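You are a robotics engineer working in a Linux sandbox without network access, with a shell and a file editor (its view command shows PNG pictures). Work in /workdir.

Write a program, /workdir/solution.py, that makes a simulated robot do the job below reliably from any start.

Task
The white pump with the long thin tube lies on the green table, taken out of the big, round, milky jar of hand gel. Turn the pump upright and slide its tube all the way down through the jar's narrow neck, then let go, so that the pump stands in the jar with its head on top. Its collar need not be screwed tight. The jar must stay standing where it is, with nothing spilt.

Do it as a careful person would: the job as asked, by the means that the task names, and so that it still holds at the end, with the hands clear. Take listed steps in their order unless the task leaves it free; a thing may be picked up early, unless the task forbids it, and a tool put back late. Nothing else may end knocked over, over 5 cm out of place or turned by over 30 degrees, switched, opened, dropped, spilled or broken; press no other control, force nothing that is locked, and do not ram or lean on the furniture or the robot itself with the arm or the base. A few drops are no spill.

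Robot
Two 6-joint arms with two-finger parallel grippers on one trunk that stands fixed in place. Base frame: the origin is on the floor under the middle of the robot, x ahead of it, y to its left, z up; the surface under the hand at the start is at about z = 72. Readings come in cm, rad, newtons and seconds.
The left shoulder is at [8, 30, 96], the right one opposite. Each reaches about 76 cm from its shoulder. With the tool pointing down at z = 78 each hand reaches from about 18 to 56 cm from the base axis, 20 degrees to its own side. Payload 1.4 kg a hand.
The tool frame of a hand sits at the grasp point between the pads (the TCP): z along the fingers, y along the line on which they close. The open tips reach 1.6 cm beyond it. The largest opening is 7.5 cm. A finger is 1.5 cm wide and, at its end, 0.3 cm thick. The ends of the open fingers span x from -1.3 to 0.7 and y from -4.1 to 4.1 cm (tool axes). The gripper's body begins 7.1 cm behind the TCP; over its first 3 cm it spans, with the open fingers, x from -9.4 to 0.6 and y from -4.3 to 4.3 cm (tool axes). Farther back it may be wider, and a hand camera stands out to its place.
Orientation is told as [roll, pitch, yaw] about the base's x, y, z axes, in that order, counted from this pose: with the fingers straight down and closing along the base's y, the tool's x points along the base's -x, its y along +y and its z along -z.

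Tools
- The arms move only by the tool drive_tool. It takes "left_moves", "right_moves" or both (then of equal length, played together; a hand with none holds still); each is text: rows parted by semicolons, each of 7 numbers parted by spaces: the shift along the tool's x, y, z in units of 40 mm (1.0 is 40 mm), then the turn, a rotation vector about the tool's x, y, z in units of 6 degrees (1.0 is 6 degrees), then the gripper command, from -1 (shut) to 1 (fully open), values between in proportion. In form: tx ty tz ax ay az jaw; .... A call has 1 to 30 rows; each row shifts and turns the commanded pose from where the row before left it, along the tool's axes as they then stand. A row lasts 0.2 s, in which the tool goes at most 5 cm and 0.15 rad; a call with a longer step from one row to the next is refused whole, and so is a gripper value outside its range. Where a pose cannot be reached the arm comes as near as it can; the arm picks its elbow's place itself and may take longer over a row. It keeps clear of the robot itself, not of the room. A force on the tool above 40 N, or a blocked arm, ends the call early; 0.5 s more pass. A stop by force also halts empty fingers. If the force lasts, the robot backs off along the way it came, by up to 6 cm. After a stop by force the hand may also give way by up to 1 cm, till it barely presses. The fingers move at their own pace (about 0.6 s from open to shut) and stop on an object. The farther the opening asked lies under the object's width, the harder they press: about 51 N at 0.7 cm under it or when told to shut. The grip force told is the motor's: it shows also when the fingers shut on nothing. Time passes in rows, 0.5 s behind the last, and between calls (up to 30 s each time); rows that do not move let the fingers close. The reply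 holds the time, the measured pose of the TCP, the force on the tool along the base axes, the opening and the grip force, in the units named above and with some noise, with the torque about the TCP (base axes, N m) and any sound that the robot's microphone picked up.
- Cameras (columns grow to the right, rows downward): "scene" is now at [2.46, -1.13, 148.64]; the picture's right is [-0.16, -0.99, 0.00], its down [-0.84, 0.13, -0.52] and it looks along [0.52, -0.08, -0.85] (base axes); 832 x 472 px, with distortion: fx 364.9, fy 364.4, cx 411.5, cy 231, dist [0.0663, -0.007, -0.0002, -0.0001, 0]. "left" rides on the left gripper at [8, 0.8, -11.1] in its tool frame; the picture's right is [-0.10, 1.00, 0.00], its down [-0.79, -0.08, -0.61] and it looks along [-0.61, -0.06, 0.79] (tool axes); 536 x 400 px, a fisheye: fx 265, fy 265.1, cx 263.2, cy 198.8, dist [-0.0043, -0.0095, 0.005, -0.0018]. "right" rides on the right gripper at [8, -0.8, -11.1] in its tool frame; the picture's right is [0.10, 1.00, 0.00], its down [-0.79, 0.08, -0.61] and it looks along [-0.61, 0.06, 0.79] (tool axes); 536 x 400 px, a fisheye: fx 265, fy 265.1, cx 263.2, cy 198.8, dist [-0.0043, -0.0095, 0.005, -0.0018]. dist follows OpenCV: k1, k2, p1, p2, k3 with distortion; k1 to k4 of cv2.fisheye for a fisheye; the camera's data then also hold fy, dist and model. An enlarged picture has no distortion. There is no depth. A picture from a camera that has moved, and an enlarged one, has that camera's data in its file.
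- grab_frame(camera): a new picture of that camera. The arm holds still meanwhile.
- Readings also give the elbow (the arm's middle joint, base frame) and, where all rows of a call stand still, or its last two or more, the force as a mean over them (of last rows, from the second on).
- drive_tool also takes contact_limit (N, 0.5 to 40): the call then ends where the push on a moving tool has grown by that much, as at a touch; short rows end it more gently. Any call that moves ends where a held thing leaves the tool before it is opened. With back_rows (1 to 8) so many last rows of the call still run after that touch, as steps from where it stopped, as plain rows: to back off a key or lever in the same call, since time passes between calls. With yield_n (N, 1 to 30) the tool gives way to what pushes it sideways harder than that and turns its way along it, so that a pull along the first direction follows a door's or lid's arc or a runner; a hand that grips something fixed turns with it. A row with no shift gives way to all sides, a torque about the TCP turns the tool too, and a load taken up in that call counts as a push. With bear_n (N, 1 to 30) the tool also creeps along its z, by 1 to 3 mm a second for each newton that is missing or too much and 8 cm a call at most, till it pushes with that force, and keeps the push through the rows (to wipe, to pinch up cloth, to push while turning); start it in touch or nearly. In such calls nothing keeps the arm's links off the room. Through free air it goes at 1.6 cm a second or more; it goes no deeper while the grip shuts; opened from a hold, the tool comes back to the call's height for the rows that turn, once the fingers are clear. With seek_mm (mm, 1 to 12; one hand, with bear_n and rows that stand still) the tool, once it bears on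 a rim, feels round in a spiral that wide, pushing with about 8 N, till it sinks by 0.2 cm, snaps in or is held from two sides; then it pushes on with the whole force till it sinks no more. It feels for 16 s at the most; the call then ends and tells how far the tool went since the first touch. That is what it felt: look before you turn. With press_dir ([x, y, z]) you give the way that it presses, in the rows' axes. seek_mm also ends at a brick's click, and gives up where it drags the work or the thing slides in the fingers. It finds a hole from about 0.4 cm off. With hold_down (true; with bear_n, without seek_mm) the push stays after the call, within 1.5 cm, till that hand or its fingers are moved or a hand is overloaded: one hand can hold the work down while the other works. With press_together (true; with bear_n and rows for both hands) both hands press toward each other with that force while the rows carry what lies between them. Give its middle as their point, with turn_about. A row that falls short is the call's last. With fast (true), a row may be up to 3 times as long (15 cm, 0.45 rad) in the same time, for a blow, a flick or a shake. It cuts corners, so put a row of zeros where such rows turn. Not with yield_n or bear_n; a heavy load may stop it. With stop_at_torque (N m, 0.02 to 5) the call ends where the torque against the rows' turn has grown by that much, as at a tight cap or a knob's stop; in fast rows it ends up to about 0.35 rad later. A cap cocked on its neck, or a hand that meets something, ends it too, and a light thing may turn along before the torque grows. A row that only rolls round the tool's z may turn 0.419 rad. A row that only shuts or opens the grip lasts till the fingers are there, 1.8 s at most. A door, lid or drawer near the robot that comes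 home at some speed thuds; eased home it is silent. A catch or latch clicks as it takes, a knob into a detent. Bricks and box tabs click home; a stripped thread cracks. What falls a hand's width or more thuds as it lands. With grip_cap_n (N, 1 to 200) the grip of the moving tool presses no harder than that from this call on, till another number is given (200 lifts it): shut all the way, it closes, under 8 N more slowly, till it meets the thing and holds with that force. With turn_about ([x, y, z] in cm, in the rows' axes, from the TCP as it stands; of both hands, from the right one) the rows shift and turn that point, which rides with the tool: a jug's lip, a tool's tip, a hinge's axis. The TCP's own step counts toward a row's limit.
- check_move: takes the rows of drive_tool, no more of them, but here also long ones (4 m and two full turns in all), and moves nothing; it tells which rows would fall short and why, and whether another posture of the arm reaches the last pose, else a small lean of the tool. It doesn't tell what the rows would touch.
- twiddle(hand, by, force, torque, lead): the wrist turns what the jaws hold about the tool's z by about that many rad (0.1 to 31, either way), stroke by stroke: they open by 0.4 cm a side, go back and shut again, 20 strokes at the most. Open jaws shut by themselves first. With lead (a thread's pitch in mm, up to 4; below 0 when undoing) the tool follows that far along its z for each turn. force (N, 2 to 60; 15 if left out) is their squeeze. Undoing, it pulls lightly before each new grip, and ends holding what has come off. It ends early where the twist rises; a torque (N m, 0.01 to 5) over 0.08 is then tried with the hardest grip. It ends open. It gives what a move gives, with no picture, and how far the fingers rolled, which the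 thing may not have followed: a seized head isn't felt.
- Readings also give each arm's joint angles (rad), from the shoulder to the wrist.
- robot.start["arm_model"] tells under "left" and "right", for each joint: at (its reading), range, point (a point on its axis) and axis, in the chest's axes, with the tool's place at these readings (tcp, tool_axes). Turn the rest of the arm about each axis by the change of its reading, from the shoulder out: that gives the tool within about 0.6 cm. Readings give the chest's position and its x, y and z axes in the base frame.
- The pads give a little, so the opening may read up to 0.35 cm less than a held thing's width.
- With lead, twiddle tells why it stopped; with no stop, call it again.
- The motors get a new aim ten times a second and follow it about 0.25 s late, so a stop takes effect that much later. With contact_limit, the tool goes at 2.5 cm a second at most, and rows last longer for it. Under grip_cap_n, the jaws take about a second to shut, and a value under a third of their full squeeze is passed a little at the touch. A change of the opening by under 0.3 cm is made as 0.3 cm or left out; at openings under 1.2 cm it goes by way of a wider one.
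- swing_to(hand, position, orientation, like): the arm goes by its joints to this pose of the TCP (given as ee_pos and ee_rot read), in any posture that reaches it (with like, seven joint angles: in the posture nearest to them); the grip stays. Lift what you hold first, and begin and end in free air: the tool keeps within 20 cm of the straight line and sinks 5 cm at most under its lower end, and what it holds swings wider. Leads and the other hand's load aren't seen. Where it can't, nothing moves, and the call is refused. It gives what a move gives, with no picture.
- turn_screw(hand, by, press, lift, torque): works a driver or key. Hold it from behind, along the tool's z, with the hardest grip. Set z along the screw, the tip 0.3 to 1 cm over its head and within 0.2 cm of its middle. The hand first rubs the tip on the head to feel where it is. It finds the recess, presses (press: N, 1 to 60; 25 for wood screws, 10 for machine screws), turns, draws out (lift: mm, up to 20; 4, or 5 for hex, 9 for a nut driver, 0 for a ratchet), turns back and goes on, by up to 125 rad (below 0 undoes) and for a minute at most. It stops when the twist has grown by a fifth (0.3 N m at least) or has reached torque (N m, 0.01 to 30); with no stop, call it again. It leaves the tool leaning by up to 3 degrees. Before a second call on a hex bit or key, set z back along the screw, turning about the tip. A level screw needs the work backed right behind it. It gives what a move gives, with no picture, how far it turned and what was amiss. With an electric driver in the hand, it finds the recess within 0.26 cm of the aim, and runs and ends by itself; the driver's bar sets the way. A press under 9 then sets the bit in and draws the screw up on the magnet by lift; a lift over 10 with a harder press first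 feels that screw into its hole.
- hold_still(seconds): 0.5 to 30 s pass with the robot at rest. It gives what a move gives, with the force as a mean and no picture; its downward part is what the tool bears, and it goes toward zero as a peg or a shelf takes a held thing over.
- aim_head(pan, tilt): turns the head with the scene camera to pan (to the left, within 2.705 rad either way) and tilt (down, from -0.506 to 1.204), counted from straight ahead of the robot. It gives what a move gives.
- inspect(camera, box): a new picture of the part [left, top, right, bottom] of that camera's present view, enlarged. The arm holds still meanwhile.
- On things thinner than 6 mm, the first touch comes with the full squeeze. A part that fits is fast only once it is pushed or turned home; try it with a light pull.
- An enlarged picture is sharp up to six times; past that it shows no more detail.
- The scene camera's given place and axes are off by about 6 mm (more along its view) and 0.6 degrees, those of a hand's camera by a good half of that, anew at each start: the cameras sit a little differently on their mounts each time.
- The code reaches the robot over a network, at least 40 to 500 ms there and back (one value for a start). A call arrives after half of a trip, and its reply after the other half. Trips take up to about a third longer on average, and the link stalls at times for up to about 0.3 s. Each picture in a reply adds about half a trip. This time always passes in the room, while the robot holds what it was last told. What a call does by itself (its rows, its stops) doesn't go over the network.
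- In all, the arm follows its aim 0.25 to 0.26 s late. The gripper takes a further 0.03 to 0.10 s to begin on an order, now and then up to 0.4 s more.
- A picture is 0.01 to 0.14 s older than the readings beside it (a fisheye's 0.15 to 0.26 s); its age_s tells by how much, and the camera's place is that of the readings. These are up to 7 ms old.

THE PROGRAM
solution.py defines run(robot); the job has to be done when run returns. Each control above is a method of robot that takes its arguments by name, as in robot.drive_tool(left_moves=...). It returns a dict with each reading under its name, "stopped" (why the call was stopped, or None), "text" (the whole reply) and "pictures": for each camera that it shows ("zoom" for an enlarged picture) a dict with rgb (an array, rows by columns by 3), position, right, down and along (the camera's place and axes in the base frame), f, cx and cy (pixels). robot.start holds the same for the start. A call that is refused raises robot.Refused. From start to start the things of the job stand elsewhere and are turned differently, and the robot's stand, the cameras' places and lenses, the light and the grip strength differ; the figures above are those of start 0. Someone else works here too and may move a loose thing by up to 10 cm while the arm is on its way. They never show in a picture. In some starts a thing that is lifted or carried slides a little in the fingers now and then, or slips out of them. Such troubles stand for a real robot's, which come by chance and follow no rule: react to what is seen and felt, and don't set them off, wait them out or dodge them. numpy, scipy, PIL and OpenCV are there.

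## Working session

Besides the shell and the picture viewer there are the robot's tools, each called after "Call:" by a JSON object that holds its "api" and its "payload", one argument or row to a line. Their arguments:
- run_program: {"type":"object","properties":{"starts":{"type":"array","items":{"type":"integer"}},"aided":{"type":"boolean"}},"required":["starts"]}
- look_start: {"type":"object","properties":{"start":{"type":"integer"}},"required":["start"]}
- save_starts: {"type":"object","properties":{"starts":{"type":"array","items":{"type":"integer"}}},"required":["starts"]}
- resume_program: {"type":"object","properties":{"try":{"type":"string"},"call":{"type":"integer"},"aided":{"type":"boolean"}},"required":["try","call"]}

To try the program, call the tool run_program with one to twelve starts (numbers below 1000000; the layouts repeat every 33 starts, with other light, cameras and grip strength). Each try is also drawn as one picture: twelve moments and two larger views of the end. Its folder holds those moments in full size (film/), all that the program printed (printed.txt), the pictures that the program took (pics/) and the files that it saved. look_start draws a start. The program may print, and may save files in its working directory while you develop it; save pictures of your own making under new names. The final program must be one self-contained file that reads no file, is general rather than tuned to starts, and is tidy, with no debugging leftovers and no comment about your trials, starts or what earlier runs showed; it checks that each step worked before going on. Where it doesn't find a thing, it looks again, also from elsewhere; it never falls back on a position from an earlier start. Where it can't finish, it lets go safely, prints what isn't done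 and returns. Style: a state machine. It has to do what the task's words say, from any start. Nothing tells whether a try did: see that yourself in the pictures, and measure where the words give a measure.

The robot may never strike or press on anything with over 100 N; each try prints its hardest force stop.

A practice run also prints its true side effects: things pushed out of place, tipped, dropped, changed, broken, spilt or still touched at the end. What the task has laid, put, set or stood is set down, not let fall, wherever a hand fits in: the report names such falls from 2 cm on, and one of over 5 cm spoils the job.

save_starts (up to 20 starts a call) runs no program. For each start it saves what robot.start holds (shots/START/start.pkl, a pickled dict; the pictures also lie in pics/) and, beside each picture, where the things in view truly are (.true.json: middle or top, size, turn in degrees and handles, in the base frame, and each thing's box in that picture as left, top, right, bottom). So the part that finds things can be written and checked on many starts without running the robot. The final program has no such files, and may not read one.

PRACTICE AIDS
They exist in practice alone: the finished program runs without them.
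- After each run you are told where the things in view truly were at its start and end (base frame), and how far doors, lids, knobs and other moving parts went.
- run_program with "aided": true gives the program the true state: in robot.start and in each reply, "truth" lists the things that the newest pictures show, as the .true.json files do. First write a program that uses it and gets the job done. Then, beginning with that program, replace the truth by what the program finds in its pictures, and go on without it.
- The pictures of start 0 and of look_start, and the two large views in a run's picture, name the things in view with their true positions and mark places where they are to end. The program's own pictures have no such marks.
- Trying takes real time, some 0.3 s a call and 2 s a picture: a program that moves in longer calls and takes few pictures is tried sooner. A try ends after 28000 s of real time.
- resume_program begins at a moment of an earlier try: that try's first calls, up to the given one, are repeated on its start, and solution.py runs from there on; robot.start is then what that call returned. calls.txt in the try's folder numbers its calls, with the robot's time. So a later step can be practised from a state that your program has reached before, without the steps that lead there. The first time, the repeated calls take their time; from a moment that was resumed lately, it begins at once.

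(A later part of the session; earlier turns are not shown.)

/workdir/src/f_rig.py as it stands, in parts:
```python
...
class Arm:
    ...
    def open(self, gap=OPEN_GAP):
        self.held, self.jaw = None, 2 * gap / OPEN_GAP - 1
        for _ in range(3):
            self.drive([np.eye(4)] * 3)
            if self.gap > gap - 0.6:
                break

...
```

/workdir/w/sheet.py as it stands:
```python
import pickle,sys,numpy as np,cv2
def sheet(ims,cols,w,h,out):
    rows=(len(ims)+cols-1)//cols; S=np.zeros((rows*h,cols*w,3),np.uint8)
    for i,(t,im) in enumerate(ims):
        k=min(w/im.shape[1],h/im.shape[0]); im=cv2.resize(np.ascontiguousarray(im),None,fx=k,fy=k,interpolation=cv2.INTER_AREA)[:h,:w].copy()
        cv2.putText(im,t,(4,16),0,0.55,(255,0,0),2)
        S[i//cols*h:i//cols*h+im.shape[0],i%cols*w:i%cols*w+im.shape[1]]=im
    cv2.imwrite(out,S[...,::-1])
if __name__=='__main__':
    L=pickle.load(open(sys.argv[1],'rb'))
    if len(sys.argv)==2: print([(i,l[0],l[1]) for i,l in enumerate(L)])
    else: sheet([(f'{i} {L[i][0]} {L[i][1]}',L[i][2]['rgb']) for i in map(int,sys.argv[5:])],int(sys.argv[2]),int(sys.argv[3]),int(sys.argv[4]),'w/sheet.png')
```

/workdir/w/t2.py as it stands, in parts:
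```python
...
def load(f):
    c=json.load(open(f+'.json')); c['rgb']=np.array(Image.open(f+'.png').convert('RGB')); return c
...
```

```bash
cd /workdir && cat src/a_geom.py src/b_arm.py
```

```text
"""Puts the pump back into the jar of hand gel.

The left hand takes the lying pump by its tube and holds it up; the right hand takes it by the collar and
lowers it through the neck, watched by the head camera and the left hand's camera. The arms' readings are
only roughly true, so every approach goes by outlines fitted to pictures.
"""

import collections
import contextlib
import copy
import itertools

import cv2
import numpy as np
from scipy import ndimage
from scipy.spatial import ConvexHull
from scipy.spatial.transform import Rotation

# ---------------------------------------------------------------- geometry (cm, rad)

UP = np.array([0.0, 0.0, 1.0])
HOME = np.diag([-1.0, 1.0, -1.0])
TABLE_Z = 72.0
rad = np.radians
norm = np.linalg.norm
inv = np.linalg.inv


def unit(v):
    v = np.asarray(v, float)
    return v / np.maximum(norm(v, axis=-1, keepdims=True), 1e-9)


def turn(vector):
    return cv2.Rodrigues(np.asarray(vector, float))[0]


def turn_vector(R):
    return Rotation.from_matrix(R).as_rotvec()


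def turn_onto(a, b):
    """The least rotation that takes direction a to direction b."""
    c = np.cross(a, b)
    return turn(unit(c) * np.arctan2(norm(c), a @ b))


def pose(R, p):
    T = np.eye(4)
    T[:3, :3], T[:3, 3] = R, p
    return T


def shifted(T, d):
    return pose(T[:3, :3], T[:3, 3] + d)


def turned(T, R, pivot):
    return pose(R @ T[:3, :3], pivot + R @ (T[:3, 3] - pivot))


def backed(T, distance):
    return shifted(T, -distance * T[:3, 2])


def apply(T, points):
    return np.asarray(points, float) @ T[:3, :3].T + T[:3, 3]


def axis_pose(point, axis):
    """Pose of a round body: its z runs along the axis."""
    return pose(turn_onto(UP, unit(axis)), point)


def heading(angle):
    return np.array([np.cos(angle), np.sin(angle), 0.0])


def bearing(v):
    return np.arctan2(v[1], v[0])


def angle_between(a, b):
    return np.arccos(np.clip(unit(a) @ unit(b), -1, 1))


def wrap(angle):
    return (angle + np.pi) % (2 * np.pi) - np.pi


def facing(azimuth, dip):
    """Tool axes with the fingers toward azimuth, dip below level, and the camera underneath."""
    return turn(UP * azimuth) @ turn([0, dip - np.pi / 2, 0]) @ HOME


def straight(A, B, step=2.0, swing=0.1):
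    w, d = turn_vector(A[:3, :3].T @ B[:3, :3]), B[:3, 3] - A[:3, 3]
    n = int(max(1, np.ceil(norm(d) / step), np.ceil(norm(w) / swing)))
    return [pose(A[:3, :3] @ turn(w * k / n), A[:3, 3] + d * k / n) for k in range(1, n + 1)]


# ---------------------------------------------------------------- shapes of the things and of the arms

# Cylinders (radius, from, to) along the pump's axis, counted from the collar's top toward the head.
TUBE_TIP, COLLAR_RIM = -19.0, -1.6
PUMP = [(0.23, TUBE_TIP, -0.3), (2.34, COLLAR_RIM, 0.0), (0.49, 0.0, 3.6), (1.62, 3.6, 4.55)]
PUMP_BALLS = np.array([[0, 0, -0.8, 2.6], [0, 0, 4, 2.0]] + [[0, 0, z, 0.8] for z in np.linspace(TUBE_TIP, -4, 7)])
COLLAR_GRIP = -0.6

# The gel in the jar, counted from the jar's foot; the clear shoulder and neck above it hardly show.
GEL = [(6.22, 0.3, 15.1)]
JAR_RADIUS, NECK_TOP, SEATED = 6.4, 20.0, 20.6

UPPER_ARM, FOREARM, ELBOW_OFFSET = 26.4, np.hypot(24.5, 6.0), np.arctan2(6.0, 24.5)
WRIST_LINK, WRIST_TO_TOOL = 7.4, np.array([4.4, 0.0, 16.63])
JOINT_LOW = np.array([-2.5, -1.535, ELBOW_OFFSET, -1.535, -1.535, -2.059])
JOINT_HIGH = np.array([2.5, 2.059, 3.054, 1.535, 1.535, 2.059])
OPEN_GAP = 7.5


def arm_base(side):
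    return np.array([6.0, 30.0 * side, 96.0])


def joints_for(side, T):
    """Base yaw, shoulder, elbow, wrist pitch, wrist yaw and roll for a tool pose; None out of reach."""
    x, z = T[:3, 0], T[:3, 2]
    wrist = apply(T, -WRIST_TO_TOOL) - arm_base(side)
    yaw = bearing(wrist)
    out, left = heading(yaw), heading(yaw + np.pi / 2)
    pitch = np.arctan2(-z[2], z @ out)
    r, h = wrist @ out - 2 - WRIST_LINK * np.cos(pitch), wrist[2] + WRIST_LINK * np.sin(pitch)
    d = np.hypot(r, h)
    if not 5 < d < UPPER_ARM + FOREARM:
        return None
    shoulder = np.arctan2(r, h) - np.arccos((UPPER_ARM ** 2 + d * d - FOREARM ** 2) / (2 * UPPER_ARM * d))
    elbow = np.arccos((d * d - UPPER_ARM ** 2 - FOREARM ** 2) / (2 * UPPER_ARM * FOREARM)) + ELBOW_OFFSET
    under = -np.sin(pitch) * out - np.cos(pitch) * UP
    return np.array([yaw, shoulder, elbow, pitch - shoulder - elbow + np.pi / 2,
                     np.arcsin(np.clip(z @ left, -1, 1)), np.arctan2(-under @ T[:3, 1], under @ x)])


def skeleton(side, q):
    """The tool pose and the places of shoulder, elbow, wrist pitch joint and wrist."""
    out = heading(q[0])

    def dipped(angle):
        return np.cos(angle) * out - np.sin(angle) * UP

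    pitch = q[1] + q[2] + q[3] - np.pi / 2
    chain = np.cumsum([arm_base(side) + 2 * out, UPPER_ARM * dipped(q[1] - np.pi / 2),
                       FOREARM * dipped(q[1] + q[2] - np.pi / 2 - ELBOW_OFFSET), WRIST_LINK * dipped(pitch)], 0)
    R = facing(q[0], pitch) @ turn([-q[4], 0, 0]) @ turn([0, 0, q[5]])
    return pose(R, chain[3] + R @ WRIST_TO_TOOL), chain


def slack(side, *poses):
    """How far the joints stay from their ends at all these poses; 15 cm of spare reach count as one rad."""
    least = np.inf
    for T in poses:
        q = joints_for(side, T)
        if q is None:
            return -1.0
        spare = (UPPER_ARM + FOREARM) * (1 - np.cos((q[2] - ELBOW_OFFSET) / 2))
        least = min(least, (q - JOINT_LOW).min(), (JOINT_HIGH - q).min(), spare / 15)
    return least


def joint_path(side, A, B, step=3.0, swing=0.12):
    """Tool poses on the way from A to B when all joints turn evenly."""
    qa, qb = joints_for(side, A), joints_for(side, B)
    if qa is None or qb is None:
        return straight(A, B, step, swing)
    poses = [skeleton(side, qa + (qb - qa) * k)[0] for k in np.linspace(0, 1, 9)]
    need = max(max(norm(a[:3, 3] - b[:3, 3]) / step, norm(turn_vector(a[:3, :3].T @ b[:3, :3])) / swing)
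               for a, b in zip(poses, poses[1:]))
    return [skeleton(side, qa + (qb - qa) * k)[0] for k in np.linspace(0, 1, int(8 * need) + 2)[1:]]


def placed(T, balls):
    return np.c_[apply(T, balls[:, :3]), balls[:, 3]]


def finger_balls(gap):
    return np.array([[x, s * (gap / 2 + y), z, r] for s in (-1, 1) for x, y, z, r in
                     ((-0.3, 0.2, 0.7, 1.0), (-0.9, 0.5, -2.2, 1.8), (-1.5, 0.6, -5.8, 2.3), (-5.5, 0.6, -6.2, 2.3))])


def arm_balls(side, T, gap=OPEN_GAP):
    """Balls (x, y, z, radius) that cover fingers, hand, camera, wrist and forearm, in that order."""
    hand = np.array([[-1.8, 2.4, -9, 2.7], [-1.8, -2.4, -9, 2.7], [-7, 2.4, -9, 2.9], [-7, -2.4, -9, 2.9],
                     [-4.4, 0, -13, 3.6], [-4.4, 0, -17, 4.0], [8.4, 0.8 * side, -11.8, 2.1], [3.5, 0, -12.5, 1.6]])
    balls = placed(T, np.vstack([finger_balls(gap), hand]))
    q = joints_for(side, T)
    if q is None:
        return balls
    _, elbow, pitch_joint, wrist = skeleton(side, q)[1]
    links = [(wrist + pitch_joint) / 2] + [pitch_joint + k * (elbow - pitch_joint) for k in np.linspace(0, 1, 6)]
    return np.vstack([balls, np.c_[links, np.full(len(links), 4.5)]])


def hand_hulls(T, gap):
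    """Plane equations of the convex parts of a hand, to tell what they hide."""
    parts = [[(x, y, z) for x in (-9.4, 1.0) for y in (-5.0, 5.0) for z in (-7.1, -10.5)],
             [(x, y, z) for x in (-7.8, -1.0) for y in (-3.4, 3.4) for z in (-10.5, -22.0)]]
    for s in (-1, 1):
        inner = s * (gap / 2 + 0.03)
        parts.append([(x, inner + s * y, 1.9) for x in (-1.3, 0.7) for y in (0, 0.4)]
                     + [(x, inner + s * y, z) for x in (-9.4, 0.8) for y in (0, 3.0) for z in (-5.5, -7.1)])
    return [ConvexHull(apply(T, part)).equations for part in parts]


def forearm_hulls(side, T):
    """The same for wrist and forearm."""
    q = joints_for(side, T)
    if q is None:
        return []
    _, elbow, pitch_joint, wrist = skeleton(side, q)[1]
    corners = 4.5 * unit(list(itertools.product((-1, 1), repeat=3)) + list(np.eye(3)) + list(-np.eye(3)))
    return [ConvexHull(np.vstack([pitch_joint + corners, end + corners])).equations for end in (elbow, wrist)]


def gel_hull(jar):
    radius, low, high = GEL[0]
    ring = [radius * heading(a) + h * UP for a in np.arange(12) * np.pi / 6 for h in (low, high)]
    return ConvexHull(apply(jar, ring)).equations


def ball_distance(a, b):
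    return (norm(a[:, None, :3] - b[None, :, :3], axis=2) - a[:, None, 3] - b[None, :, 3]).min()
```

```bash
cd /workdir && cat src/c_view.py; cat w/tips.py w/shift.py w/sum.py w/crop.py; ls; ls tries 2>/dev/null | tail -20
```

```text
# ---------------------------------------------------------------- pictures and outline fitting

class Camera:
    """A camera's pose and lens."""

    def __init__(self, picture):
        self.height, self.width = picture["rgb"].shape[:2]
        axes = np.array([picture[k] for k in ("right", "down", "along")], float).T
        self.T = pose(Rotation.from_matrix(axes).as_matrix(), picture["position"])
        self.f = np.array([picture["f"], picture.get("fy", picture["f"])], float)
        self.centre = np.array([picture["cx"], picture["cy"]], float)
        self.model, self.dist = picture.get("model"), picture.get("dist")

    @property
    def eye(self):
        return self.T[:3, 3]

    def moved(self, motion):
        other = copy.copy(self)
        other.T = motion @ self.T
        return other

    def project(self, points):
        c = (np.asarray(points, float) - self.eye) @ self.T[:3, :3]
        if self.model == "fisheye":
            r = np.maximum(norm(c[..., :2], axis=-1, keepdims=True), 1e-9)
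            t = np.arctan2(r, c[..., 2:])
            xy = c[..., :2] / r * t * (1 + sum(k * np.minimum(t, 1.3) ** (2 * i + 2) for i, k in enumerate(self.dist)))
        else:
            xy = c[..., :2] / np.maximum(c[..., 2:], 1e-3)
            if self.dist is not None:
                r2 = np.minimum((xy ** 2).sum(-1, keepdims=True), 3.0)
                xy = xy * (1 + self.dist[0] * r2 + self.dist[1] * r2 ** 2)
        return xy * self.f + self.centre

    def inside(self, uv, border=2):
        return ((uv >= border) & (uv < np.array([self.width, self.height]) - 1 - border)).all(-1)

    def pixels_per_cm(self, point):
        d = np.asarray(point) - self.eye
        return self.f[0] / (norm(d) if self.model == "fisheye" else max(d @ self.T[:3, 2], 1.0))


class View(Camera):
    """One picture with its colour edges; hulls are the convex bodies that may hide what is sought."""

    def __init__(self, picture, hulls=()):
        super().__init__(picture)
        self.rgb = np.asarray(picture["rgb"], np.float32)
        self.hulls = list(hulls)
        r, g, b = cv2.split(cv2.GaussianBlur(self.rgb, (0, 0), 0.9))
        self.green = (g - (r + b) / 2) / (r + g + b + 15)
        self.light = (r + g + b) / 3
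        channels = np.dstack([self.light, 1.5 * (g - (r + b) / 2), 0.5 * (r - b)])
        gx = cv2.Scharr(channels, -1, 1, 0, scale=1 / 32)
        gy = cv2.Scharr(channels, -1, 0, 1, scale=1 / 32)
        self.tensor = np.dstack([(gx * gx).sum(2), (gx * gy).sum(2), (gy * gy).sum(2)])
        self.grain = max(0.5, float(np.sqrt(np.percentile(self.tensor[..., 0] + self.tensor[..., 2], 35))))
        self.maps = {}

    def sample(self, image, uv):
        flat = np.clip(uv, -9, 9999).astype(np.float32).reshape(-1, uv.shape[-2], 2)
        out = cv2.remap(image, flat, None, cv2.INTER_LINEAR, borderValue=0)
        return out.reshape(uv.shape[:-1] + image.shape[2:])

    def edge_strength(self, tensor, nx, ny):
        """Colour gradient across a line with normal (nx, ny), less the gradient along it."""
        xx, xy, yy = tensor[..., 0], tensor[..., 1], tensor[..., 2]
        across = np.maximum(xx * nx * nx + 2 * xy * nx * ny + yy * ny * ny, 0)
        return np.maximum(np.sqrt(across) - 1.5 * np.sqrt(np.maximum(xx + yy - across, 0)), 0)

    def belief(self, strength):
        return strength ** 2 / (strength ** 2 + (2.0 * self.grain) ** 2)

    def edge_map(self, direction, width):
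        """Belief in an edge of one of 16 directions, spread over width pixels."""
        if (direction, width) not in self.maps:
            a = direction * np.pi / 16
            belief = self.belief(self.edge_strength(self.tensor, np.cos(a), np.sin(a))).astype(np.float32)
            self.maps[direction, width] = cv2.GaussianBlur(cv2.dilate(belief, np.ones((width, width))), (0, 0), width / 3)
        return self.maps[direction, width]


def behind_hull(points, eye, planes):
    """Which points a convex body hides from the eye."""
    height = points @ planes[:, :3].T + planes[:, 3]
    rate = (eye - points) @ planes[:, :3].T
    cross = -height / np.where(np.abs(rate) < 1e-9, 1e-9, rate)
    enter = np.maximum(np.where(rate < 0, cross, -np.inf).max(1), 0)
    return enter < np.minimum(np.where(rate >= 0, cross, np.inf).min(1), 1)


def behind_drum(points, eye, radius, low, high):
    """Which points an upright cylinder about the origin hides from the eye."""
    d = eye - points
    a, b = (d[:, :2] ** 2).sum(1) + 1e-9, (points[:, :2] * d[:, :2]).sum(1)
    square = b * b - a * ((points[:, :2] ** 2).sum(1) - radius ** 2)
    root = np.sqrt(np.maximum(square, 0))
    ends = (np.array([[low], [high]]) - points[:, 2]) / np.where(np.abs(d[:, 2]) < 1e-9, 1e-9, d[:, 2])
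    enter = np.maximum(np.maximum((-b - root) / a, ends.min(0)), 0)
    return (square > 0) & (enter < np.minimum(np.minimum((-b + root) / a, ends.max(0)), 1))


def outline(view, drums, T, spacing=4.0):
    """Visible outline of a stack of cylinders: points, pixels, pixel normals and the cylinder of each."""
    eye = apply(inv(T), view.eye)
    points, tangents, parts = [], [], []
    for part, (radius, low, high) in enumerate(drums):
        step = max(spacing / view.pixels_per_cm(apply(T, [0, 0, (low + high) / 2])), 0.12)
        grazing = np.arccos(min(radius / norm(eye[:2]), 1.0))
        run = (high - low) * max(np.sin(angle_between(eye - UP * (low + high) / 2, UP)), 0.3)
        n = max(int(run / step), 1)
        for side in (-grazing, grazing):
            points.append(radius * heading(bearing(eye) + side) + np.outer(low + (np.arange(n) + 0.5) / n * (high - low), UP))
            tangents.append(np.tile(UP, (n, 1)))
        n = max(int(2 * np.pi * radius / step), 8)
        around = (np.arange(n) + 0.5) / n * 2 * np.pi - np.pi
        for level, face_shows in ((low, eye[2] < low), (high, eye[2] > high)):
            a = bearing(eye) + around[face_shows | (np.abs(around) < grazing)]
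            points.append(np.c_[radius * np.cos(a), radius * np.sin(a), level + 0 * a])
            tangents.append(np.c_[-np.sin(a), np.cos(a), 0 * a])
        parts += [part] * (sum(map(len, points)) - len(parts))
    points, tangents, parts = np.vstack(points), np.vstack(tangents), np.array(parts)
    seen = np.ones(len(points), bool)
    for part, drum in enumerate(drums):
        seen &= (parts == part) | ~behind_drum(points, eye, *drum)
    points, tangents = apply(T, points), tangents @ T[:3, :3].T
    for planes in view.hulls:
        seen &= ~behind_hull(points, view.eye, planes)
    uv = view.project(points)
    along = unit(view.project(points + 0.01 * tangents) - uv)
    seen &= view.inside(uv)
    return points[seen], uv[seen], along[seen, ::-1] * [1, -1], parts[seen]


def nearest_edges(view, uv, normals, reach):
    """For each outline point the offset to the likeliest edge along its normal, and the belief in it."""
    steps = np.arange(-np.ceil(2.5 * reach + 1), np.ceil(2.5 * reach + 1) + 0.1, 0.5)
    tensor = view.sample(view.tensor, uv[:, None] + steps[:, None] * normals[:, None])
    s = view.edge_strength(tensor, normals[:, :1], normals[:, 1:])
    before, here, after = s[:, :-2], s[:, 1:-1], s[:, 2:]
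    place = steps[1:-1] + 0.25 * np.clip((before - after) / np.minimum(before - 2 * here + after, -1e-6), -1, 1)
    belief = view.belief(here) * (here / (here.max(1, keepdims=True) + 1e-6)) ** 0.25
    belief *= ((here >= before) & (here > after)) * np.exp(-0.5 * (place / reach) ** 2)
    rows, best = np.arange(len(uv)), belief.argmax(1)
    return place[rows, best], belief[rows, best]


def agreement(views, drums, T):
    """The mean belief in edges on the visible outline, from 0 to 1."""
    beliefs = [np.zeros(10)]
    for view in views:
        _, uv, normals, _ = outline(view, drums, T)
        if len(uv):
            beliefs.append(nearest_edges(view, uv, normals, 1.3)[1])
    return float(np.concatenate(beliefs).mean())


def refine(views, drums, start, expected, pivot, spread, reaches=(3, 3, 2, 2, 1.5, 1.5, 1.2, 1.2)):
    """Pulls the outline onto the edges of all views.

    spread holds the standard deviations of the shift and of the turn about pivot from the expected pose.
    """
    T, stiffness = start, np.diag(1 / np.asarray(spread, float) ** 2)
    anchor = apply(inv(expected), pivot)
    for reach in reaches:
        centre = apply(T, anchor)
        H = stiffness.copy()
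        g = -stiffness @ np.r_[centre - pivot, turn_vector(T[:3, :3] @ expected[:3, :3].T)]
        for view in views:
            points, uv, normals, parts = outline(view, drums, T)
            if len(points) < 10:
                continue
            offset, belief = nearest_edges(view, uv, normals, reach)
            pull = np.stack([((view.project(points + 0.01 * e) - uv) * normals).sum(1) / 0.01 for e in np.eye(3)], 1)
            J = np.c_[pull, np.cross(points - centre, pull), offset]
            weight = belief / (1.5 * reach) ** 2
            # Shading changes how wide the thin tube looks, so its width is left free.
            outward = unit(apply(inv(T), points) * [1, 1, 0]) @ T[:3, :3].T
            swell = (pull * outward).sum(1) * (np.array(drums)[parts, 0] < 0.3)
            coupling = J.T @ (swell * weight)
            normal = J.T @ (J * weight[:, None]) - np.outer(coupling, coupling) / (swell ** 2 @ weight + 0.08 ** -2)
            H += normal[:6, :6]
            g += normal[:6, 6]
        step = np.linalg.solve(H, g)
        T = shifted(turned(T, turn(step[3:]), centre), step[:3])
    return T


def match_map(view, drums, T, distance):
    """How well the outline matches when slid over the picture, with the pixel shift per cm of travel."""
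    points, uv, normals, _ = outline(view, drums, T, spacing=7.0)
    middle = points.mean(0) if len(points) else T[:3, 3]
    scale = view.pixels_per_cm(middle)
    span, loose = int(min(distance * scale, 150)) + 1, int(np.clip(0.12 * scale, 1, 3)) * 2 + 1
    total = np.zeros((2 * span + 1, 2 * span + 1), np.float32)
    directions = np.round(np.arctan2(normals[:, 1], normals[:, 0]) * 16 / np.pi).astype(int) % 16
    for (u, v), direction in zip(np.round(uv).astype(int), directions):
        u0, v0 = max(u - span, 0), max(v - span, 0)
        patch = view.edge_map(direction, loose)[v0:v + span + 1, u0:u + span + 1]
        total[v0 - v + span:v0 - v + span + patch.shape[0], u0 - u + span:u0 - u + span + patch.shape[1]] += patch
    rates = (view.project(middle + 0.1 * np.eye(3)) - view.project(middle)).T / 0.1
    return total, len(points), rates


def best_shift(views, drums, T, distance):
    """The shift of the body, up to about distance, that matches all views best: (match, pose)."""
    maps = [match_map(view, drums, T, distance) for view in views]
    total, _, rates = max(maps, key=lambda m: m[1])
    span = len(total) // 2
    peaks = np.flatnonzero(total == cv2.dilate(total, np.ones((5, 5))))
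    rows, columns = np.unravel_index(peaks[np.argsort(-total.ravel()[peaks])[:12]], total.shape)
    shifts = np.c_[columns - span, rows - span] @ np.linalg.pinv(rates).T
    if len(views) > 1:
        ray = unit(np.cross(rates[0], rates[1]))
        shifts = (shifts[:, None] + np.arange(-distance, distance, 0.07)[:, None] * ray).reshape(-1, 3)
    score = sum(ndimage.map_coordinates(m, (shifts @ r.T + len(m) // 2).T[::-1], order=1) for m, _, r in maps)
    score = score / (sum(m[1] for m in maps) + 10) - 0.03 * (norm(shifts, axis=1) / distance) ** 2
    return float(score.max()), shifted(T, shifts[score.argmax()])


def locate(views, drums, expected, pivot, spread, distance, lean, lean_step=3.0):
    """Searches within distance cm and lean degrees of the expected pose; gives the pose and its agreement."""
    steps = np.arange(-int(lean / lean_step), int(lean / lean_step) + 1) * lean_step
    middle = apply(expected, [0, 0, (drums[0][1] + drums[-1][2]) / 2])
    ray = unit(middle - views[0].eye)
    near = len(views) == 1 and norm(middle - views[0].eye) < 20 * distance
    trials = []
    for a, b in ((a, b) for a in steps for b in steps if np.hypot(a, b) <= lean + 0.5):
        T = turned(expected, turn(expected[:3, :2] @ rad([a, b])), middle)
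        for depth in (-0.5, 0, 0.5) if near else (0,):
            score, found = best_shift(views, drums, shifted(T, depth * distance * ray), distance)
            trials.append((score - 0.02 * (a * a + b * b) / (lean * lean + 1), found))
    trials.sort(key=lambda trial: -trial[0])
    fits = [refine(views, drums, T, expected, pivot, spread) for T in [T for _, T in trials[:5]] + [expected]]
    scores = [agreement(views, drums, T) for T in fits]
    return fits[int(np.argmax(scores))], max(scores)

exec(open('/workdir/w/dev.py').read())
import re,os
num=lambda s:np.array([float(x) for x in re.findall(r'-?\d+\.?\d*',s)])
rows=[]
for f in sorted(sum([glob.glob(f'runs/{r}_*/dbg.txt') for r in sys.argv[1:]],[])):
    t=open(f).read()
    for blk in t.split('STATE take')[1:]:
        m=re.search(r'held (\[.*?\]) (\[.*?\]) planned (\[.*?\]) (\[.*?\])',blk)
        if not m: continue
        p,a,p0,a0=map(num,m.groups())
        def tip(p,a): return min((np.array([x,0,1.6])-p)@a for x in (0.7,-1.3))-COLLAR_RIM
        seq=''
        for b in re.split('STATE (?:regrip|hand_back|pick)',blk)[0].split('STATE ')[1:]:
            if not b.startswith('seat'): continue
            S=[l for l in b.split('\n') if 'see_over_jar' in l]
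            if len(S)<2: seq+=' ?'; continue
            r=re.search(r'rel (\[.*?\]) (\[.*?\]) ERR (\[.*?\])',S[1])
            seq+=' %.1f'%(num(r[1])[2]-num(r[3])[2]-20.6) if r else ' ?'
        sw=re.findall(r'see_swung P m=\S+ d=(\[.*?\])',blk.split('held')[0])[-1]
        if seq: rows.append((tip(p,a),'%s dip %3.0f/%3.0f tip %5.2f (plan %5.2f) dp %s moved %.1f:%s'%(f[5:-8].ljust(12),np.degrees(-np.arcsin(a[2])),np.degrees(-np.arcsin(a0[2])),tip(p,a),tip(p0,a0),p-p0,norm(num(sw)),seq[:44])))
for r in sorted(rows): print(r[1])
exec(open('/workdir/w/dev.py').read())
for run in sys.argv[1:]:
    L=pickle.load(open(f'runs/{run}/log.pkl','rb')); print(run); last=None; out={}
    for i,e in enumerate(L):
        if e['state']=='take' and e['who'] in('see_swung','see_from_hand','polished'):
            key=e['reading']['time_s']
            if key not in out or e['m']>out[key][1]['m']: out[key]=(i,e)
    for key,(i,e) in list(out.items())[-3:]:
        r=e['reading']; R=rpose(r,'right'); Lp=rpose(r,'left'); h=inv(R)@e['T']; t=None if e['tp'] is None else inv(R)@e['tp']
        print('  ',i,e['who'][:9],'%.2f'%e['m'],'R',R[:3,3],'L',Lp[:3,3],'g %.2f %.2f'%(r['left_finger_gap'],r['right_finger_gap']),'est',h[:3,3],h[:3,2],'true',None if t is None else (t[:3,3],e['tp'][:3,3]))
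import sys,re,glob,numpy as np
for d in sorted(glob.glob('/workdir/runs/'+sys.argv[1]+'_start*')):
    L=open(d+'/dbg.txt').read().split('\n'); st=None; ms={}; out=[]; errs=[]; F=[]
    for l in L:
        if l.startswith('STATE'): st=l.split()[1]
        m=re.match(r'  (\d+) c\d+ (\w+) (\w) m=([\d.]+)',l)
        if m: ms.setdefault({'see_lying_pump':'lying','see_from_hand':st,'see_swung':'sw','view_by_jar':'vj','see_over_jar':'oj','see_jar':'jar'}.get(m[2],m[2]),[]).append(float(m[4]))
        m=re.search(r'ERR \[(.*?)\]',l)
        if m: errs.append([float(x) for x in m[1].split()])
        if l.startswith('   !'): out.append(st+l[:170])
        if 'dip' in l: dip=l[l.index('dip'):]
        if ' check P' in l: ck=l[l.index('per'):l.index('per')+62]
        m=re.match(r'     \. \d+ \[.*?\] \[(.*?)\]',l)
        if m: F.append(np.linalg.norm(eval(m[1])))
    print(d.split('/')[-1],dip,' '.join('%s %.2f'%(k,max(v) if k=='lying' else min(v)) for k,v in ms.items()),'| err',np.abs(errs).max(0).round(2) if errs else '','F %.0f'%max(F+[0]),'|',ck if 'check' in ms else '')
    for o in out[:4]: print('     ',o)
# usage: crop.py run idx... -> w/out.png: neck close-ups with found overlay
exec(open('/workdir/w/dev.py').read())
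run=sys.argv[1]; L=pickle.load(open(f'/workdir/runs/{run}/log.pkl','rb'))
ims=[]
for a in sys.argv[2:]:
    e=L[int(a)]
    for d in e['views']:
        v=View(d,d['hulls']); c=e['jar'][:3,3]+19.6*UP; uv=v.project(c); h=6*v.pixels_per_cm(c); k=250/h
        M=np.array([[k,0,250-k*uv[0]],[0,k,250-k*uv[1]]])
        im=cv2.warpAffine(v.rgb.astype(np.uint8),M,(500,500),flags=cv2.INTER_CUBIC)
        if '-n' not in run:
            for u,w in outline(v,e['drums'],e['T'])[1]@M[:,:2].T+M[:,2]: cv2.circle(im,(int(u),int(w)),1,(255,0,0),-1)
            side=np.cross(UP,unit((c-v.eye)*[1,1,0]))
            for z in (16,17,18,19,19.6):
                for r in (-4,-3,3,4):
                    u,w=M@np.r_[v.project(e['jar'][:3,3]+z*UP+r*side),1]; cv2.circle(im,(int(u),int(w)),1,(0,0,255),-1)
        ims.append((f"{a} {e['who']} {e['m']:.2f}",im))
sheet(ims,min(len(ims),3),500,500,'/workdir/w/out.png')
mk.sh
mkf.sh
pics
runs
shots
solution.py
src
start0
w
```

```bash
cd /workdir && python3 w/tips.py 019 020 021 022 023 024 025 026 | awk '{print}' | cut -c1-150
```

```text
026_start3   dip  31/ 30 tip -0.84 (plan -0.26) dp [-1.09  0.15  0.69] moved 1.2: 0.8 0.9 1.0
021_start5   dip  31/ 30 tip -0.67 (plan -0.26) dp [-0.26  0.34 -0.31] moved 0.3: -0.0
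026_start3   dip  31/ 30 tip -0.61 (plan -0.26) dp [-0.67  0.14  0.45] moved 0.8: 0.7
026_start5   dip  30/ 30 tip -0.59 (plan -0.26) dp [-0.34  0.35 -0.09] moved 0.5: 1.2 1.3 1.0 0.7
019_start3   dip  30/ 30 tip -0.54 (plan -0.26) dp [-0.43  0.16  0.15] moved 0.5: 0.6 0.5
019_start5   dip  29/ 30 tip -0.49 (plan -0.26) dp [-0.24  0.39 -0.06] moved 0.3: 0.8
020_start56  dip  31/ 30 tip -0.37 (plan -0.26) dp [ 0.01  0.28 -0.19] moved 0.3: -0.0
024_start29  dip  31/ 30 tip -0.37 (plan -0.26) dp [-0.16 -0.1   0.1 ] moved 0.3: 0.1 0.0 0.1 0.9 0.2 0.2 0.2 0.2 0.7 0.7 0.6
020_start59  dip  31/ 30 tip -0.36 (plan -0.26) dp [ 0.03 -0.18 -0.22] moved 0.2: -0.0
023_start9   dip  11/ 10 tip -0.35 (plan  0.10) dp [-0.43 -0.08 -0.01] moved 0.2: 0.2
021_start2   dip   5/  5 tip -0.33 (plan  0.18) dp [-0.51  0.23 -0.02] moved 0.1: 0.0
019_start0   dip  29/ 30 tip -0.33 (plan -0.26) dp [-0.16  0.26  0.13] moved 0.1: -0.0
019_start8   dip  31/ 30 tip -0.25 (plan -0.26) dp [ 0.04  0.14 -0.01] moved 0.3: -0.0
019_start19  dip  31/ 30 tip -0.24 (plan -0.26) dp [-0.05  0.3   0.14] moved 0.3: -0.0
026_start24  dip  15/ 15 tip -0.23 (plan -0.02) dp [-0.17  0.06 -0.17] moved 0.2: 0.0
025_start29  dip  29/ 30 tip -0.23 (plan -0.26) dp [ 0.13 -0.11 -0.2 ] moved 0.2: 0.1 0.0 0.0 -0.0 0.0 0.0 0.0 0.1 0.0 0.1 0.
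024_start5   dip  29/ 30 tip -0.16 (plan -0.26) dp [ 0.23  0.36 -0.25] moved 0.6: -0.0 -0.0 0.1 1.0 0.7 1.0 1.0 1.1 0.7 1.0 1
020_start46  dip  30/ 30 tip -0.15 (plan -0.26) dp [-0.06 -0.39  0.3 ] moved 0.4: 0.0
021_start8   dip  28/ 30 tip -0.13 (plan -0.26) dp [-0.39  0.13  0.94] moved 1.1: 0.8 -0.0 -0.0
020_start42  dip  11/ 10 tip -0.10 (plan  0.10) dp [-0.18 -0.02  0.03] moved 0.9: 0.0
020_start58  dip  10/ 10 tip -0.05 (plan  0.10) dp [-0.14  0.09  0.03] moved 0.6: -0.0
025_start5   dip  29/ 30 tip -0.03 (plan -0.26) dp [0.22 0.37 0.03] moved 0.5: 0.0 0.0 -0.0 1.0 1.2 1.1 1.1 1.1 1.4 1.1 1.
020_start45  dip  15/ 15 tip -0.02 (plan -0.02) dp [ 0.    0.06 -0.01] moved 0.1: 0.0
019_start7   dip   5/  5 tip -0.01 (plan  0.18) dp [-0.2   0.08  0.1 ] moved 0.1: 0.0
026_start16  dip  15/ 15 tip  0.01 (plan -0.02) dp [0.01 0.01 0.08] moved 0.5: -0.0
024_start2   dip   3/  5 tip  0.02 (plan  0.18) dp [-0.2   0.24  0.09] moved 0.2: 0.5 0.6 1.0 0.9 1.0 1.0 0.9 0.9 1.0 0.9 1.0
019_start4   dip   6/  5 tip  0.02 (plan  0.18) dp [-0.14 -0.43  0.04] moved 0.3: 0.0
020_start47  dip   0/  0 tip  0.07 (plan  0.30) dp [-0.23  0.13  0.  ] moved 0.2: 0.2
025_start2   dip   6/  5 tip  0.09 (plan  0.18) dp [-0.09  0.23  0.09] moved 0.7: 1.0 0.2 -0.0 0.4 0.4 1.1 0.6 -0.0 -0.0 0.5 
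024_start3   dip  28/ 30 tip  0.10 (plan -0.26) dp [-0.26  0.09  1.18] moved 1.4: -0.0 0.0 0.0 0.9 1.0 0.0 0.1 0.0 1.1 0.8 0.
020_start44  dip  10/ 10 tip  0.11 (plan  0.10) dp [ 0.05 -0.22 -0.09] moved 0.3: 0.0
023_start10  dip   6/  5 tip  0.15 (plan  0.18) dp [-0.01 -0.26 -0.06] moved 0.4: 0.1
026_start1   dip   1/  0 tip  0.17 (plan  0.30) dp [-0.1  -0.24 -0.01] moved 0.9: 0.1
020_start50  dip  11/ 10 tip  0.18 (plan  0.10) dp [ 0.11  0.04 -0.01] moved 2.5: 0.0
020_start57  dip  11/ 10 tip  0.24 (plan  0.10) dp [0.15 0.13 0.09] moved 0.3: 0.0
023_start1   dip   1/  0 tip  0.32 (plan  0.30) dp [ 0.04 -0.27  0.01] moved 0.5: 0.1
020_start60  dip   6/  5 tip  0.36 (plan  0.18) dp [ 0.2  -0.21 -0.07] moved 0.9: -0.0
023_start11  dip   5/  5 tip  0.37 (plan  0.18) dp [0.18 0.21 0.12] moved 0.3: -0.0
019_start2   dip   5/  5 tip  0.38 (plan  0.18) dp [0.2  0.23 0.04] moved 1.4: 0.9 0.4
026_start2   dip   4/  5 tip  0.42 (plan  0.18) dp [0.1  0.18 1.69] moved 1.6: ?
023_start15  dip  -2/  0 tip  0.42 (plan  0.30) dp [ 0.05 -0.31 -0.45] moved 0.5: 0.3
020_start65  dip  -0/  0 tip  0.46 (plan  0.30) dp [ 0.16 -0.04 -0.06] moved 0.1: 0.0
021_start7   dip   2/  5 tip  0.93 (plan  0.18) dp [0.63 0.08 1.29] moved 1.4: 0.0
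```

```bash
cd /workdir && cat w/dev.py; python3 w/shift.py 026_start2; ls runs/026_start2 runs/026_start2/pics | head -80; cat runs/026_start2/calls.txt | cut -c1-120 | sed -n 20,50p
```

```text
import glob,pickle,sys,json,time
exec(''.join(open(f).read() for f in sorted(glob.glob('/workdir/src/[a-y]_*.py'))))
np.set_printoptions(precision=2,suppress=True,linewidth=170)
sys.path.insert(0,'/workdir/w')
from sheet import sheet
def true_pump(tr):
    d={t['name']:t for t in tr}
    if 'pump collar' not in d: return None
    c=np.array(d['pump collar']['centre'])
    if 'hand gel spout' in d: a=unit(np.array(d['hand gel spout']['pivot'])-c)
    elif 'hand gel pump' in d: a=unit(np.array(d['hand gel pump']['centre'])-c)
    else: return None
    return axis_pose(c+9.7*a,a)
def true_jar(tr):
    d={t['name']:t for t in tr}
    if 'hand gel pump jar' in d: c=d['hand gel pump jar']['centre']; return pose(np.eye(3),[c[0],c[1],72])
def overlay(view,items,k=1,crop=None):
    im=cv2.resize(view.rgb.astype(np.uint8),None,fx=k,fy=k,interpolation=cv2.INTER_CUBIC)
    alluv=[]
    for drums,T,col in items:
        if T is None: continue
        _,uv,n,_=outline(view,drums,T); alluv.append(uv)
        for u,v in (uv+0.5)*k-0.5: cv2.circle(im,(int(round(u)),int(round(v))),1 if k>1.5 else 0,col,-1)
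    if crop is not None:
        uv=np.vstack(alluv)
        if len(uv):
            a=np.maximum((uv.min(0)-crop)*k,0).astype(int); b=((uv.max(0)+crop)*k).astype(int); im=im[a[1]:b[1],a[0]:b[0]]
    return im
def rpose(r,h): return pose(Rotation.from_euler('xyz',r[h+'_ee_rot']).as_matrix()@HOME, r[h+'_ee_pos'])
def hulls_of(r): return [p for h in ('left','right') for p in hand_hulls(rpose(r,h),r[h+'_finger_gap'])]
def hand_from_hull(H,Rread):
    n=H[:,:3]; ax=[]; off=[]
    for k in range(3):
        i=np.argmax(n@Rread[:,k]); ax.append(n[i]); off.append(-H[i,3]-(1.0,5.0,-7.1)[k])
    R=np.array(ax).T
    return pose(R,R@np.array(off))
026_start2
   53 see_from_ 0.62 R [ 44.52   1.63 113.42] L [ 46.41   5.65 107.45] g 0.37 7.48 est [-0.68 -0.16  4.89] [-0.99  0.01 -0.11] true (array([-2.65,  1.09,  4.14]), array([ 45.08,   6.08, 115.7 ]))
   54 see_from_ 0.54 R [ 46.49   5.8  112.91] L [ 47.07   6.46 107.5 ] g 0.37 7.48 est [-1.14  0.11  1.71] [-0.99  0.   -0.11] true (array([-2.81,  1.22,  0.73]), array([ 45.78,   7.08, 115.7 ]))
   57 see_swung 0.59 R [ 45.49   8.97 113.66] L [ 42.66  11.33 108.26] g 4.47 4.51 est [-0.5   0.18  1.94] [-1.    0.02 -0.07] true (array([-2.21,  1.73,  1.3 ]), array([ 44.34,  10.78, 115.89]))
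runs/026_start2:
calls.txt
dbg.txt
film
film.png
log.pkl
pics
printed.txt
solution.py

runs/026_start2/pics:
000_left.json
000_left.png
000_right.json
000_right.png
000_scene.json
000_scene.png
007_scene.json
007_scene.png
008_zoom.json
008_zoom.png
009_zoom.json
009_zoom.png
013_left.json
013_left.png
016_left.json
016_left.png
028_right.json
028_right.png
031_right.json
031_right.png
035_right.json
035_right.png
043_right.json
043_right.png
047_zoom.json
047_zoom.png
053_zoom.json
053_zoom.png
054_zoom.json
054_zoom.png
055_right.json
055_right.png
056_zoom.json
056_zoom.png
058_zoom.json
058_zoom.png
059_right.json
059_right.png
073_scene.json
073_scene.png
074_zoom.json
074_zoom.png
077_zoom.json
077_zoom.png
078_zoom.json
078_zoom.png
080_zoom.json
080_zoom.png
083_zoom.json
083_zoom.png
084_zoom.json
084_zoom.png
085_zoom.json
085_zoom.png
090_scene.json
090_scene.png
091_zoom.json
091_zoom.png
092_zoom.json
092_zoom.png
096_left.json
096_left.png
098_left.json
098_left.png
108_right.json
108_right.png
113_right.json
113_right.png
117_right.json
20 33.8 s drive_tool
21 37.8 s drive_tool
22 38.6 s drive_tool
23 38.7 s grab_frame
24 41.3 s drive_tool
25 42.1 s drive_tool
26 42.2 s grab_frame
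27 44.0 s drive_tool
28 44.8 s drive_tool
29 44.9 s grab_frame
30 46.0 s drive_tool
31 46.8 s drive_tool
32 47.6 s drive_tool
33 49.4 s drive_tool
34 51.0 s drive_tool
35 52.6 s drive_tool
36 52.7 s grab_frame
37 59.5 s drive_tool
38 60.3 s drive_tool
39 60.4 s inspect
40 63.3 s drive_tool
41 64.1 s drive_tool
42 66.1 s drive_tool
43 67.9 s drive_tool
44 68.0 s inspect
45 68.3 s inspect
46 69.4 s grab_frame
47 76.3 s inspect
48 76.7 s inspect
49 77.9 s grab_frame
50 85.5 s drive_tool
```

```bash
cd /workdir && cat > w/takes.py <<'E'
# usage: takes.py RUN... -> w/out.png : right camera pictures during take, with true spout position
exec(open('/workdir/w/dev.py').read())
ims=[]
for run in sys.argv[1:]:
    L=pickle.load(open(f'runs/{run}/log.pkl','rb')); out={}
    for i,e in enumerate(L):
        if e['state']=='take' and e['who'] in('see_swung','see_from_hand','polished'):
            key=e['reading']['time_s']
            if key not in out or e['m']>out[key][1]['m']: out[key]=(i,e)
    for key,(i,e) in list(out.items())[:4]:
        ims.append((f"{run} {i} {e['m']:.2f}",e['views'][0]['rgb']))
sheet(ims,4,480,358,'/workdir/w/out.png')
E
python3 w/takes.py 026_start2 021_start7 024_start3 021_start8
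```

```text
(no output)
```

View /workdir/w/out.png

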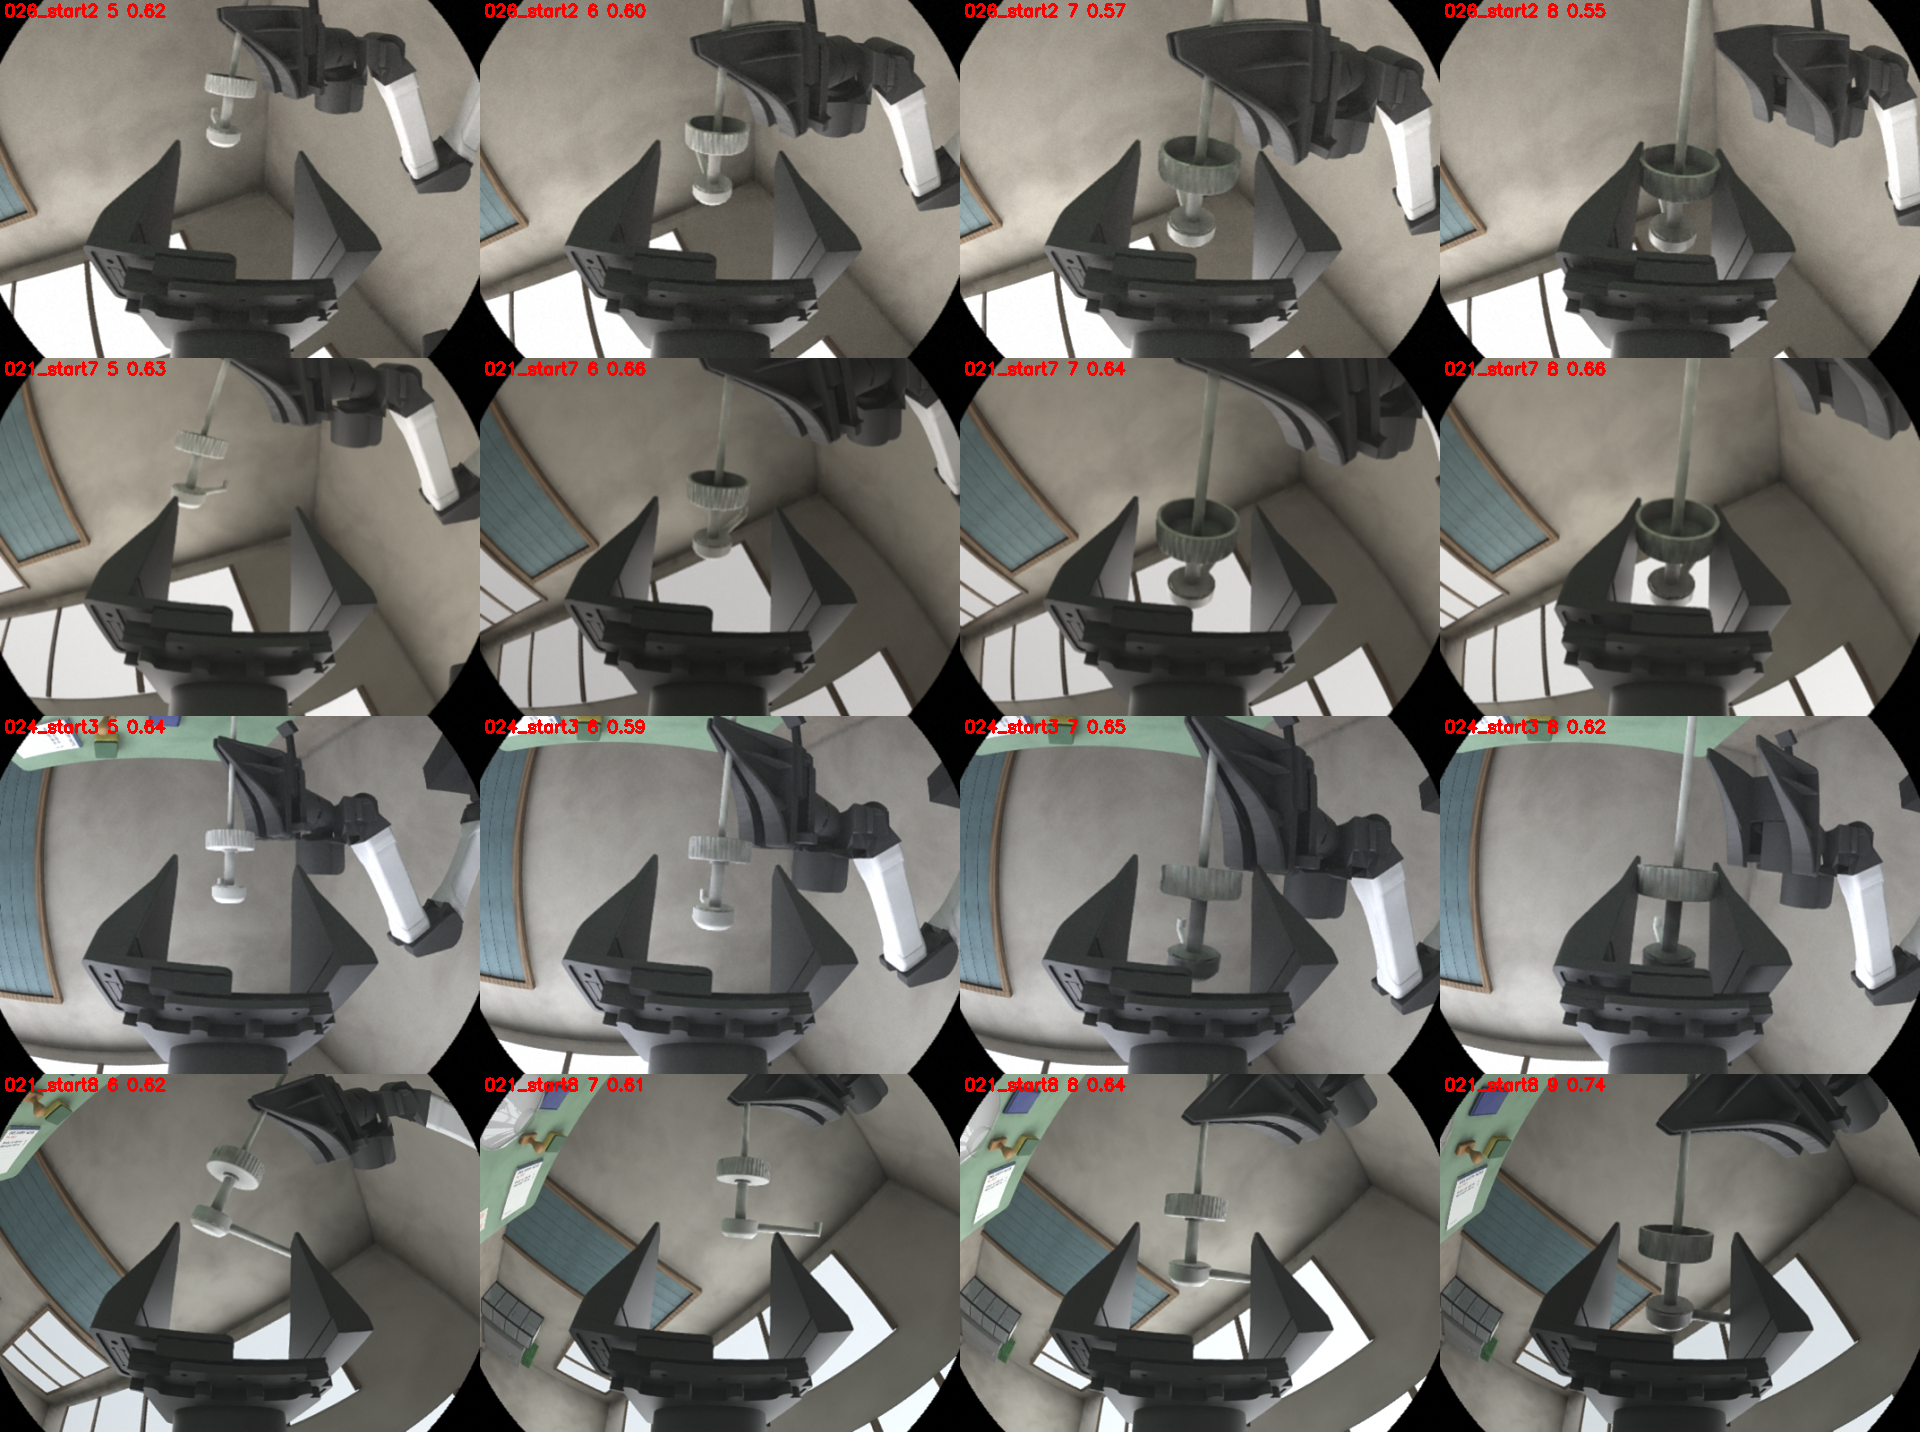

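```bash
cd /workdir && sed -i 's/list(out.items())\[:4\]/list(out.items())[-4:]/' w/takes.py && python3 w/takes.py 026_start2 021_start7 021_start8 026_start3 && python3 w/shift.py 021_start7 024_start3 021_start8 026_start3
```

```text
021_start7
   17 see_from_ 0.63 R [ 50.46   1.35 113.  ] L [ 47.75   8.37 105.19] g 0.45 7.47 est [-0.84  0.29  5.16] [-0.99 -0.01 -0.12] true (array([-1.92,  1.95,  3.9 ]), array([ 50.72,   5.13, 115.89]))
   18 see_from_ 0.58 R [ 52.18   5.81 114.54] L [ 48.03   8.81 105.19] g 0.45 7.47 est [0.11 0.   1.52] [-1.   -0.01 -0.03] true (array([-0.95,  1.44,  0.08]), array([ 51.23,   6.06, 115.96]))
   19 see_swung 0.55 R [ 51.38   8.5  112.56] L [ 42.28  12.46 104.49] g 4.47 4.56 est [0.03 0.08 1.54] [-1.    0.02 -0.04] true (array([-0.92,  1.55,  0.15]), array([ 50.42,   8.9 , 114.04]))
024_start3
   66 see_from_ 0.61 R [ 44.64   2.94 109.12] L [46.13  5.56 95.04] g 0.43 7.49 est [-0.42  0.13  4.25] [-0.87 -0.   -0.49] true (array([ 1.07, -0.45,  4.07]), array([ 46.29,   5.73, 106.4 ]))
   68 polished 0.53 R [ 46.07   6.33 107.14] L [46.47  6.09 95.01] g 0.43 7.49 est [-0.7   0.34  0.84] [-0.87 -0.01 -0.49] true (array([ 0.62, -0.55,  0.73]), array([ 46.76,   6.46, 106.29]))
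   70 see_swung 0.63 R [ 46.22   7.42 106.94] L [43.98 12.2  95.15] g 4.44 4.61 est [-0.78  0.09  1.18] [-0.88  0.   -0.47] true (array([ 0.69, -0.76,  0.84]), array([ 47.13,   7.53, 105.98]))
021_start8
   8 see_from_ 0.64 R [ 40.06  -8.83 116.86] L [ 42.62   2.   109.75] g 0.49 7.51 est [-1.01 -0.03  4.98] [-0.85 -0.01 -0.53] true (array([-0.7 , -0.88,  5.12]), array([ 43.93,  -5.31, 116.46]))
   9 see_from_ 0.74 R [ 43.37  -4.92 116.71] L [ 43.27   2.29 109.84] g 0.51 7.48 est [-1.41  0.07  1.09] [-0.9   0.   -0.44] true (array([-1.06, -0.76,  1.31]), array([ 45.2 ,  -4.65, 116.77]))
   10 see_swung 0.68 R [ 45.01  -4.69 117.78] L [ 40.47   8.35 110.57] g 4.48 4.56 est [-0.91  0.13  0.94] [-0.88  0.01 -0.47] true (array([-0.38, -0.46,  1.29]), array([ 46.23,  -3.98, 117.61]))
026_start3
   147 see_from_ 0.64 R [ 49.52  -3.72 108.45] L [51.12 -0.25 94.53] g 0.50 7.49 est [-0.54  0.29  4.38] [-0.89 -0.01 -0.46] true (array([ 0.65, -0.29,  4.47]), array([ 51.73,  -0.8 , 105.79]))
   148 see_from_ 0.60 R [ 51.34  -0.21 106.53] L [51.1  -0.23 94.51] g 0.50 7.49 est [-0.32  0.22  0.23] [-0.85 -0.   -0.53] true (array([ 0.9 , -0.58,  0.19]), array([ 51.73,  -0.77, 105.69]))
   149 see_swung 0.60 R [ 51.1   -0.06 105.7 ] L [48.91  5.82 95.47] g 4.51 4.54 est [-1.19  0.14  0.45] [-0.86 -0.01 -0.51] true (array([ 0.36, -0.83,  0.08]), array([ 51.77,  -0.57, 105.38]))
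```

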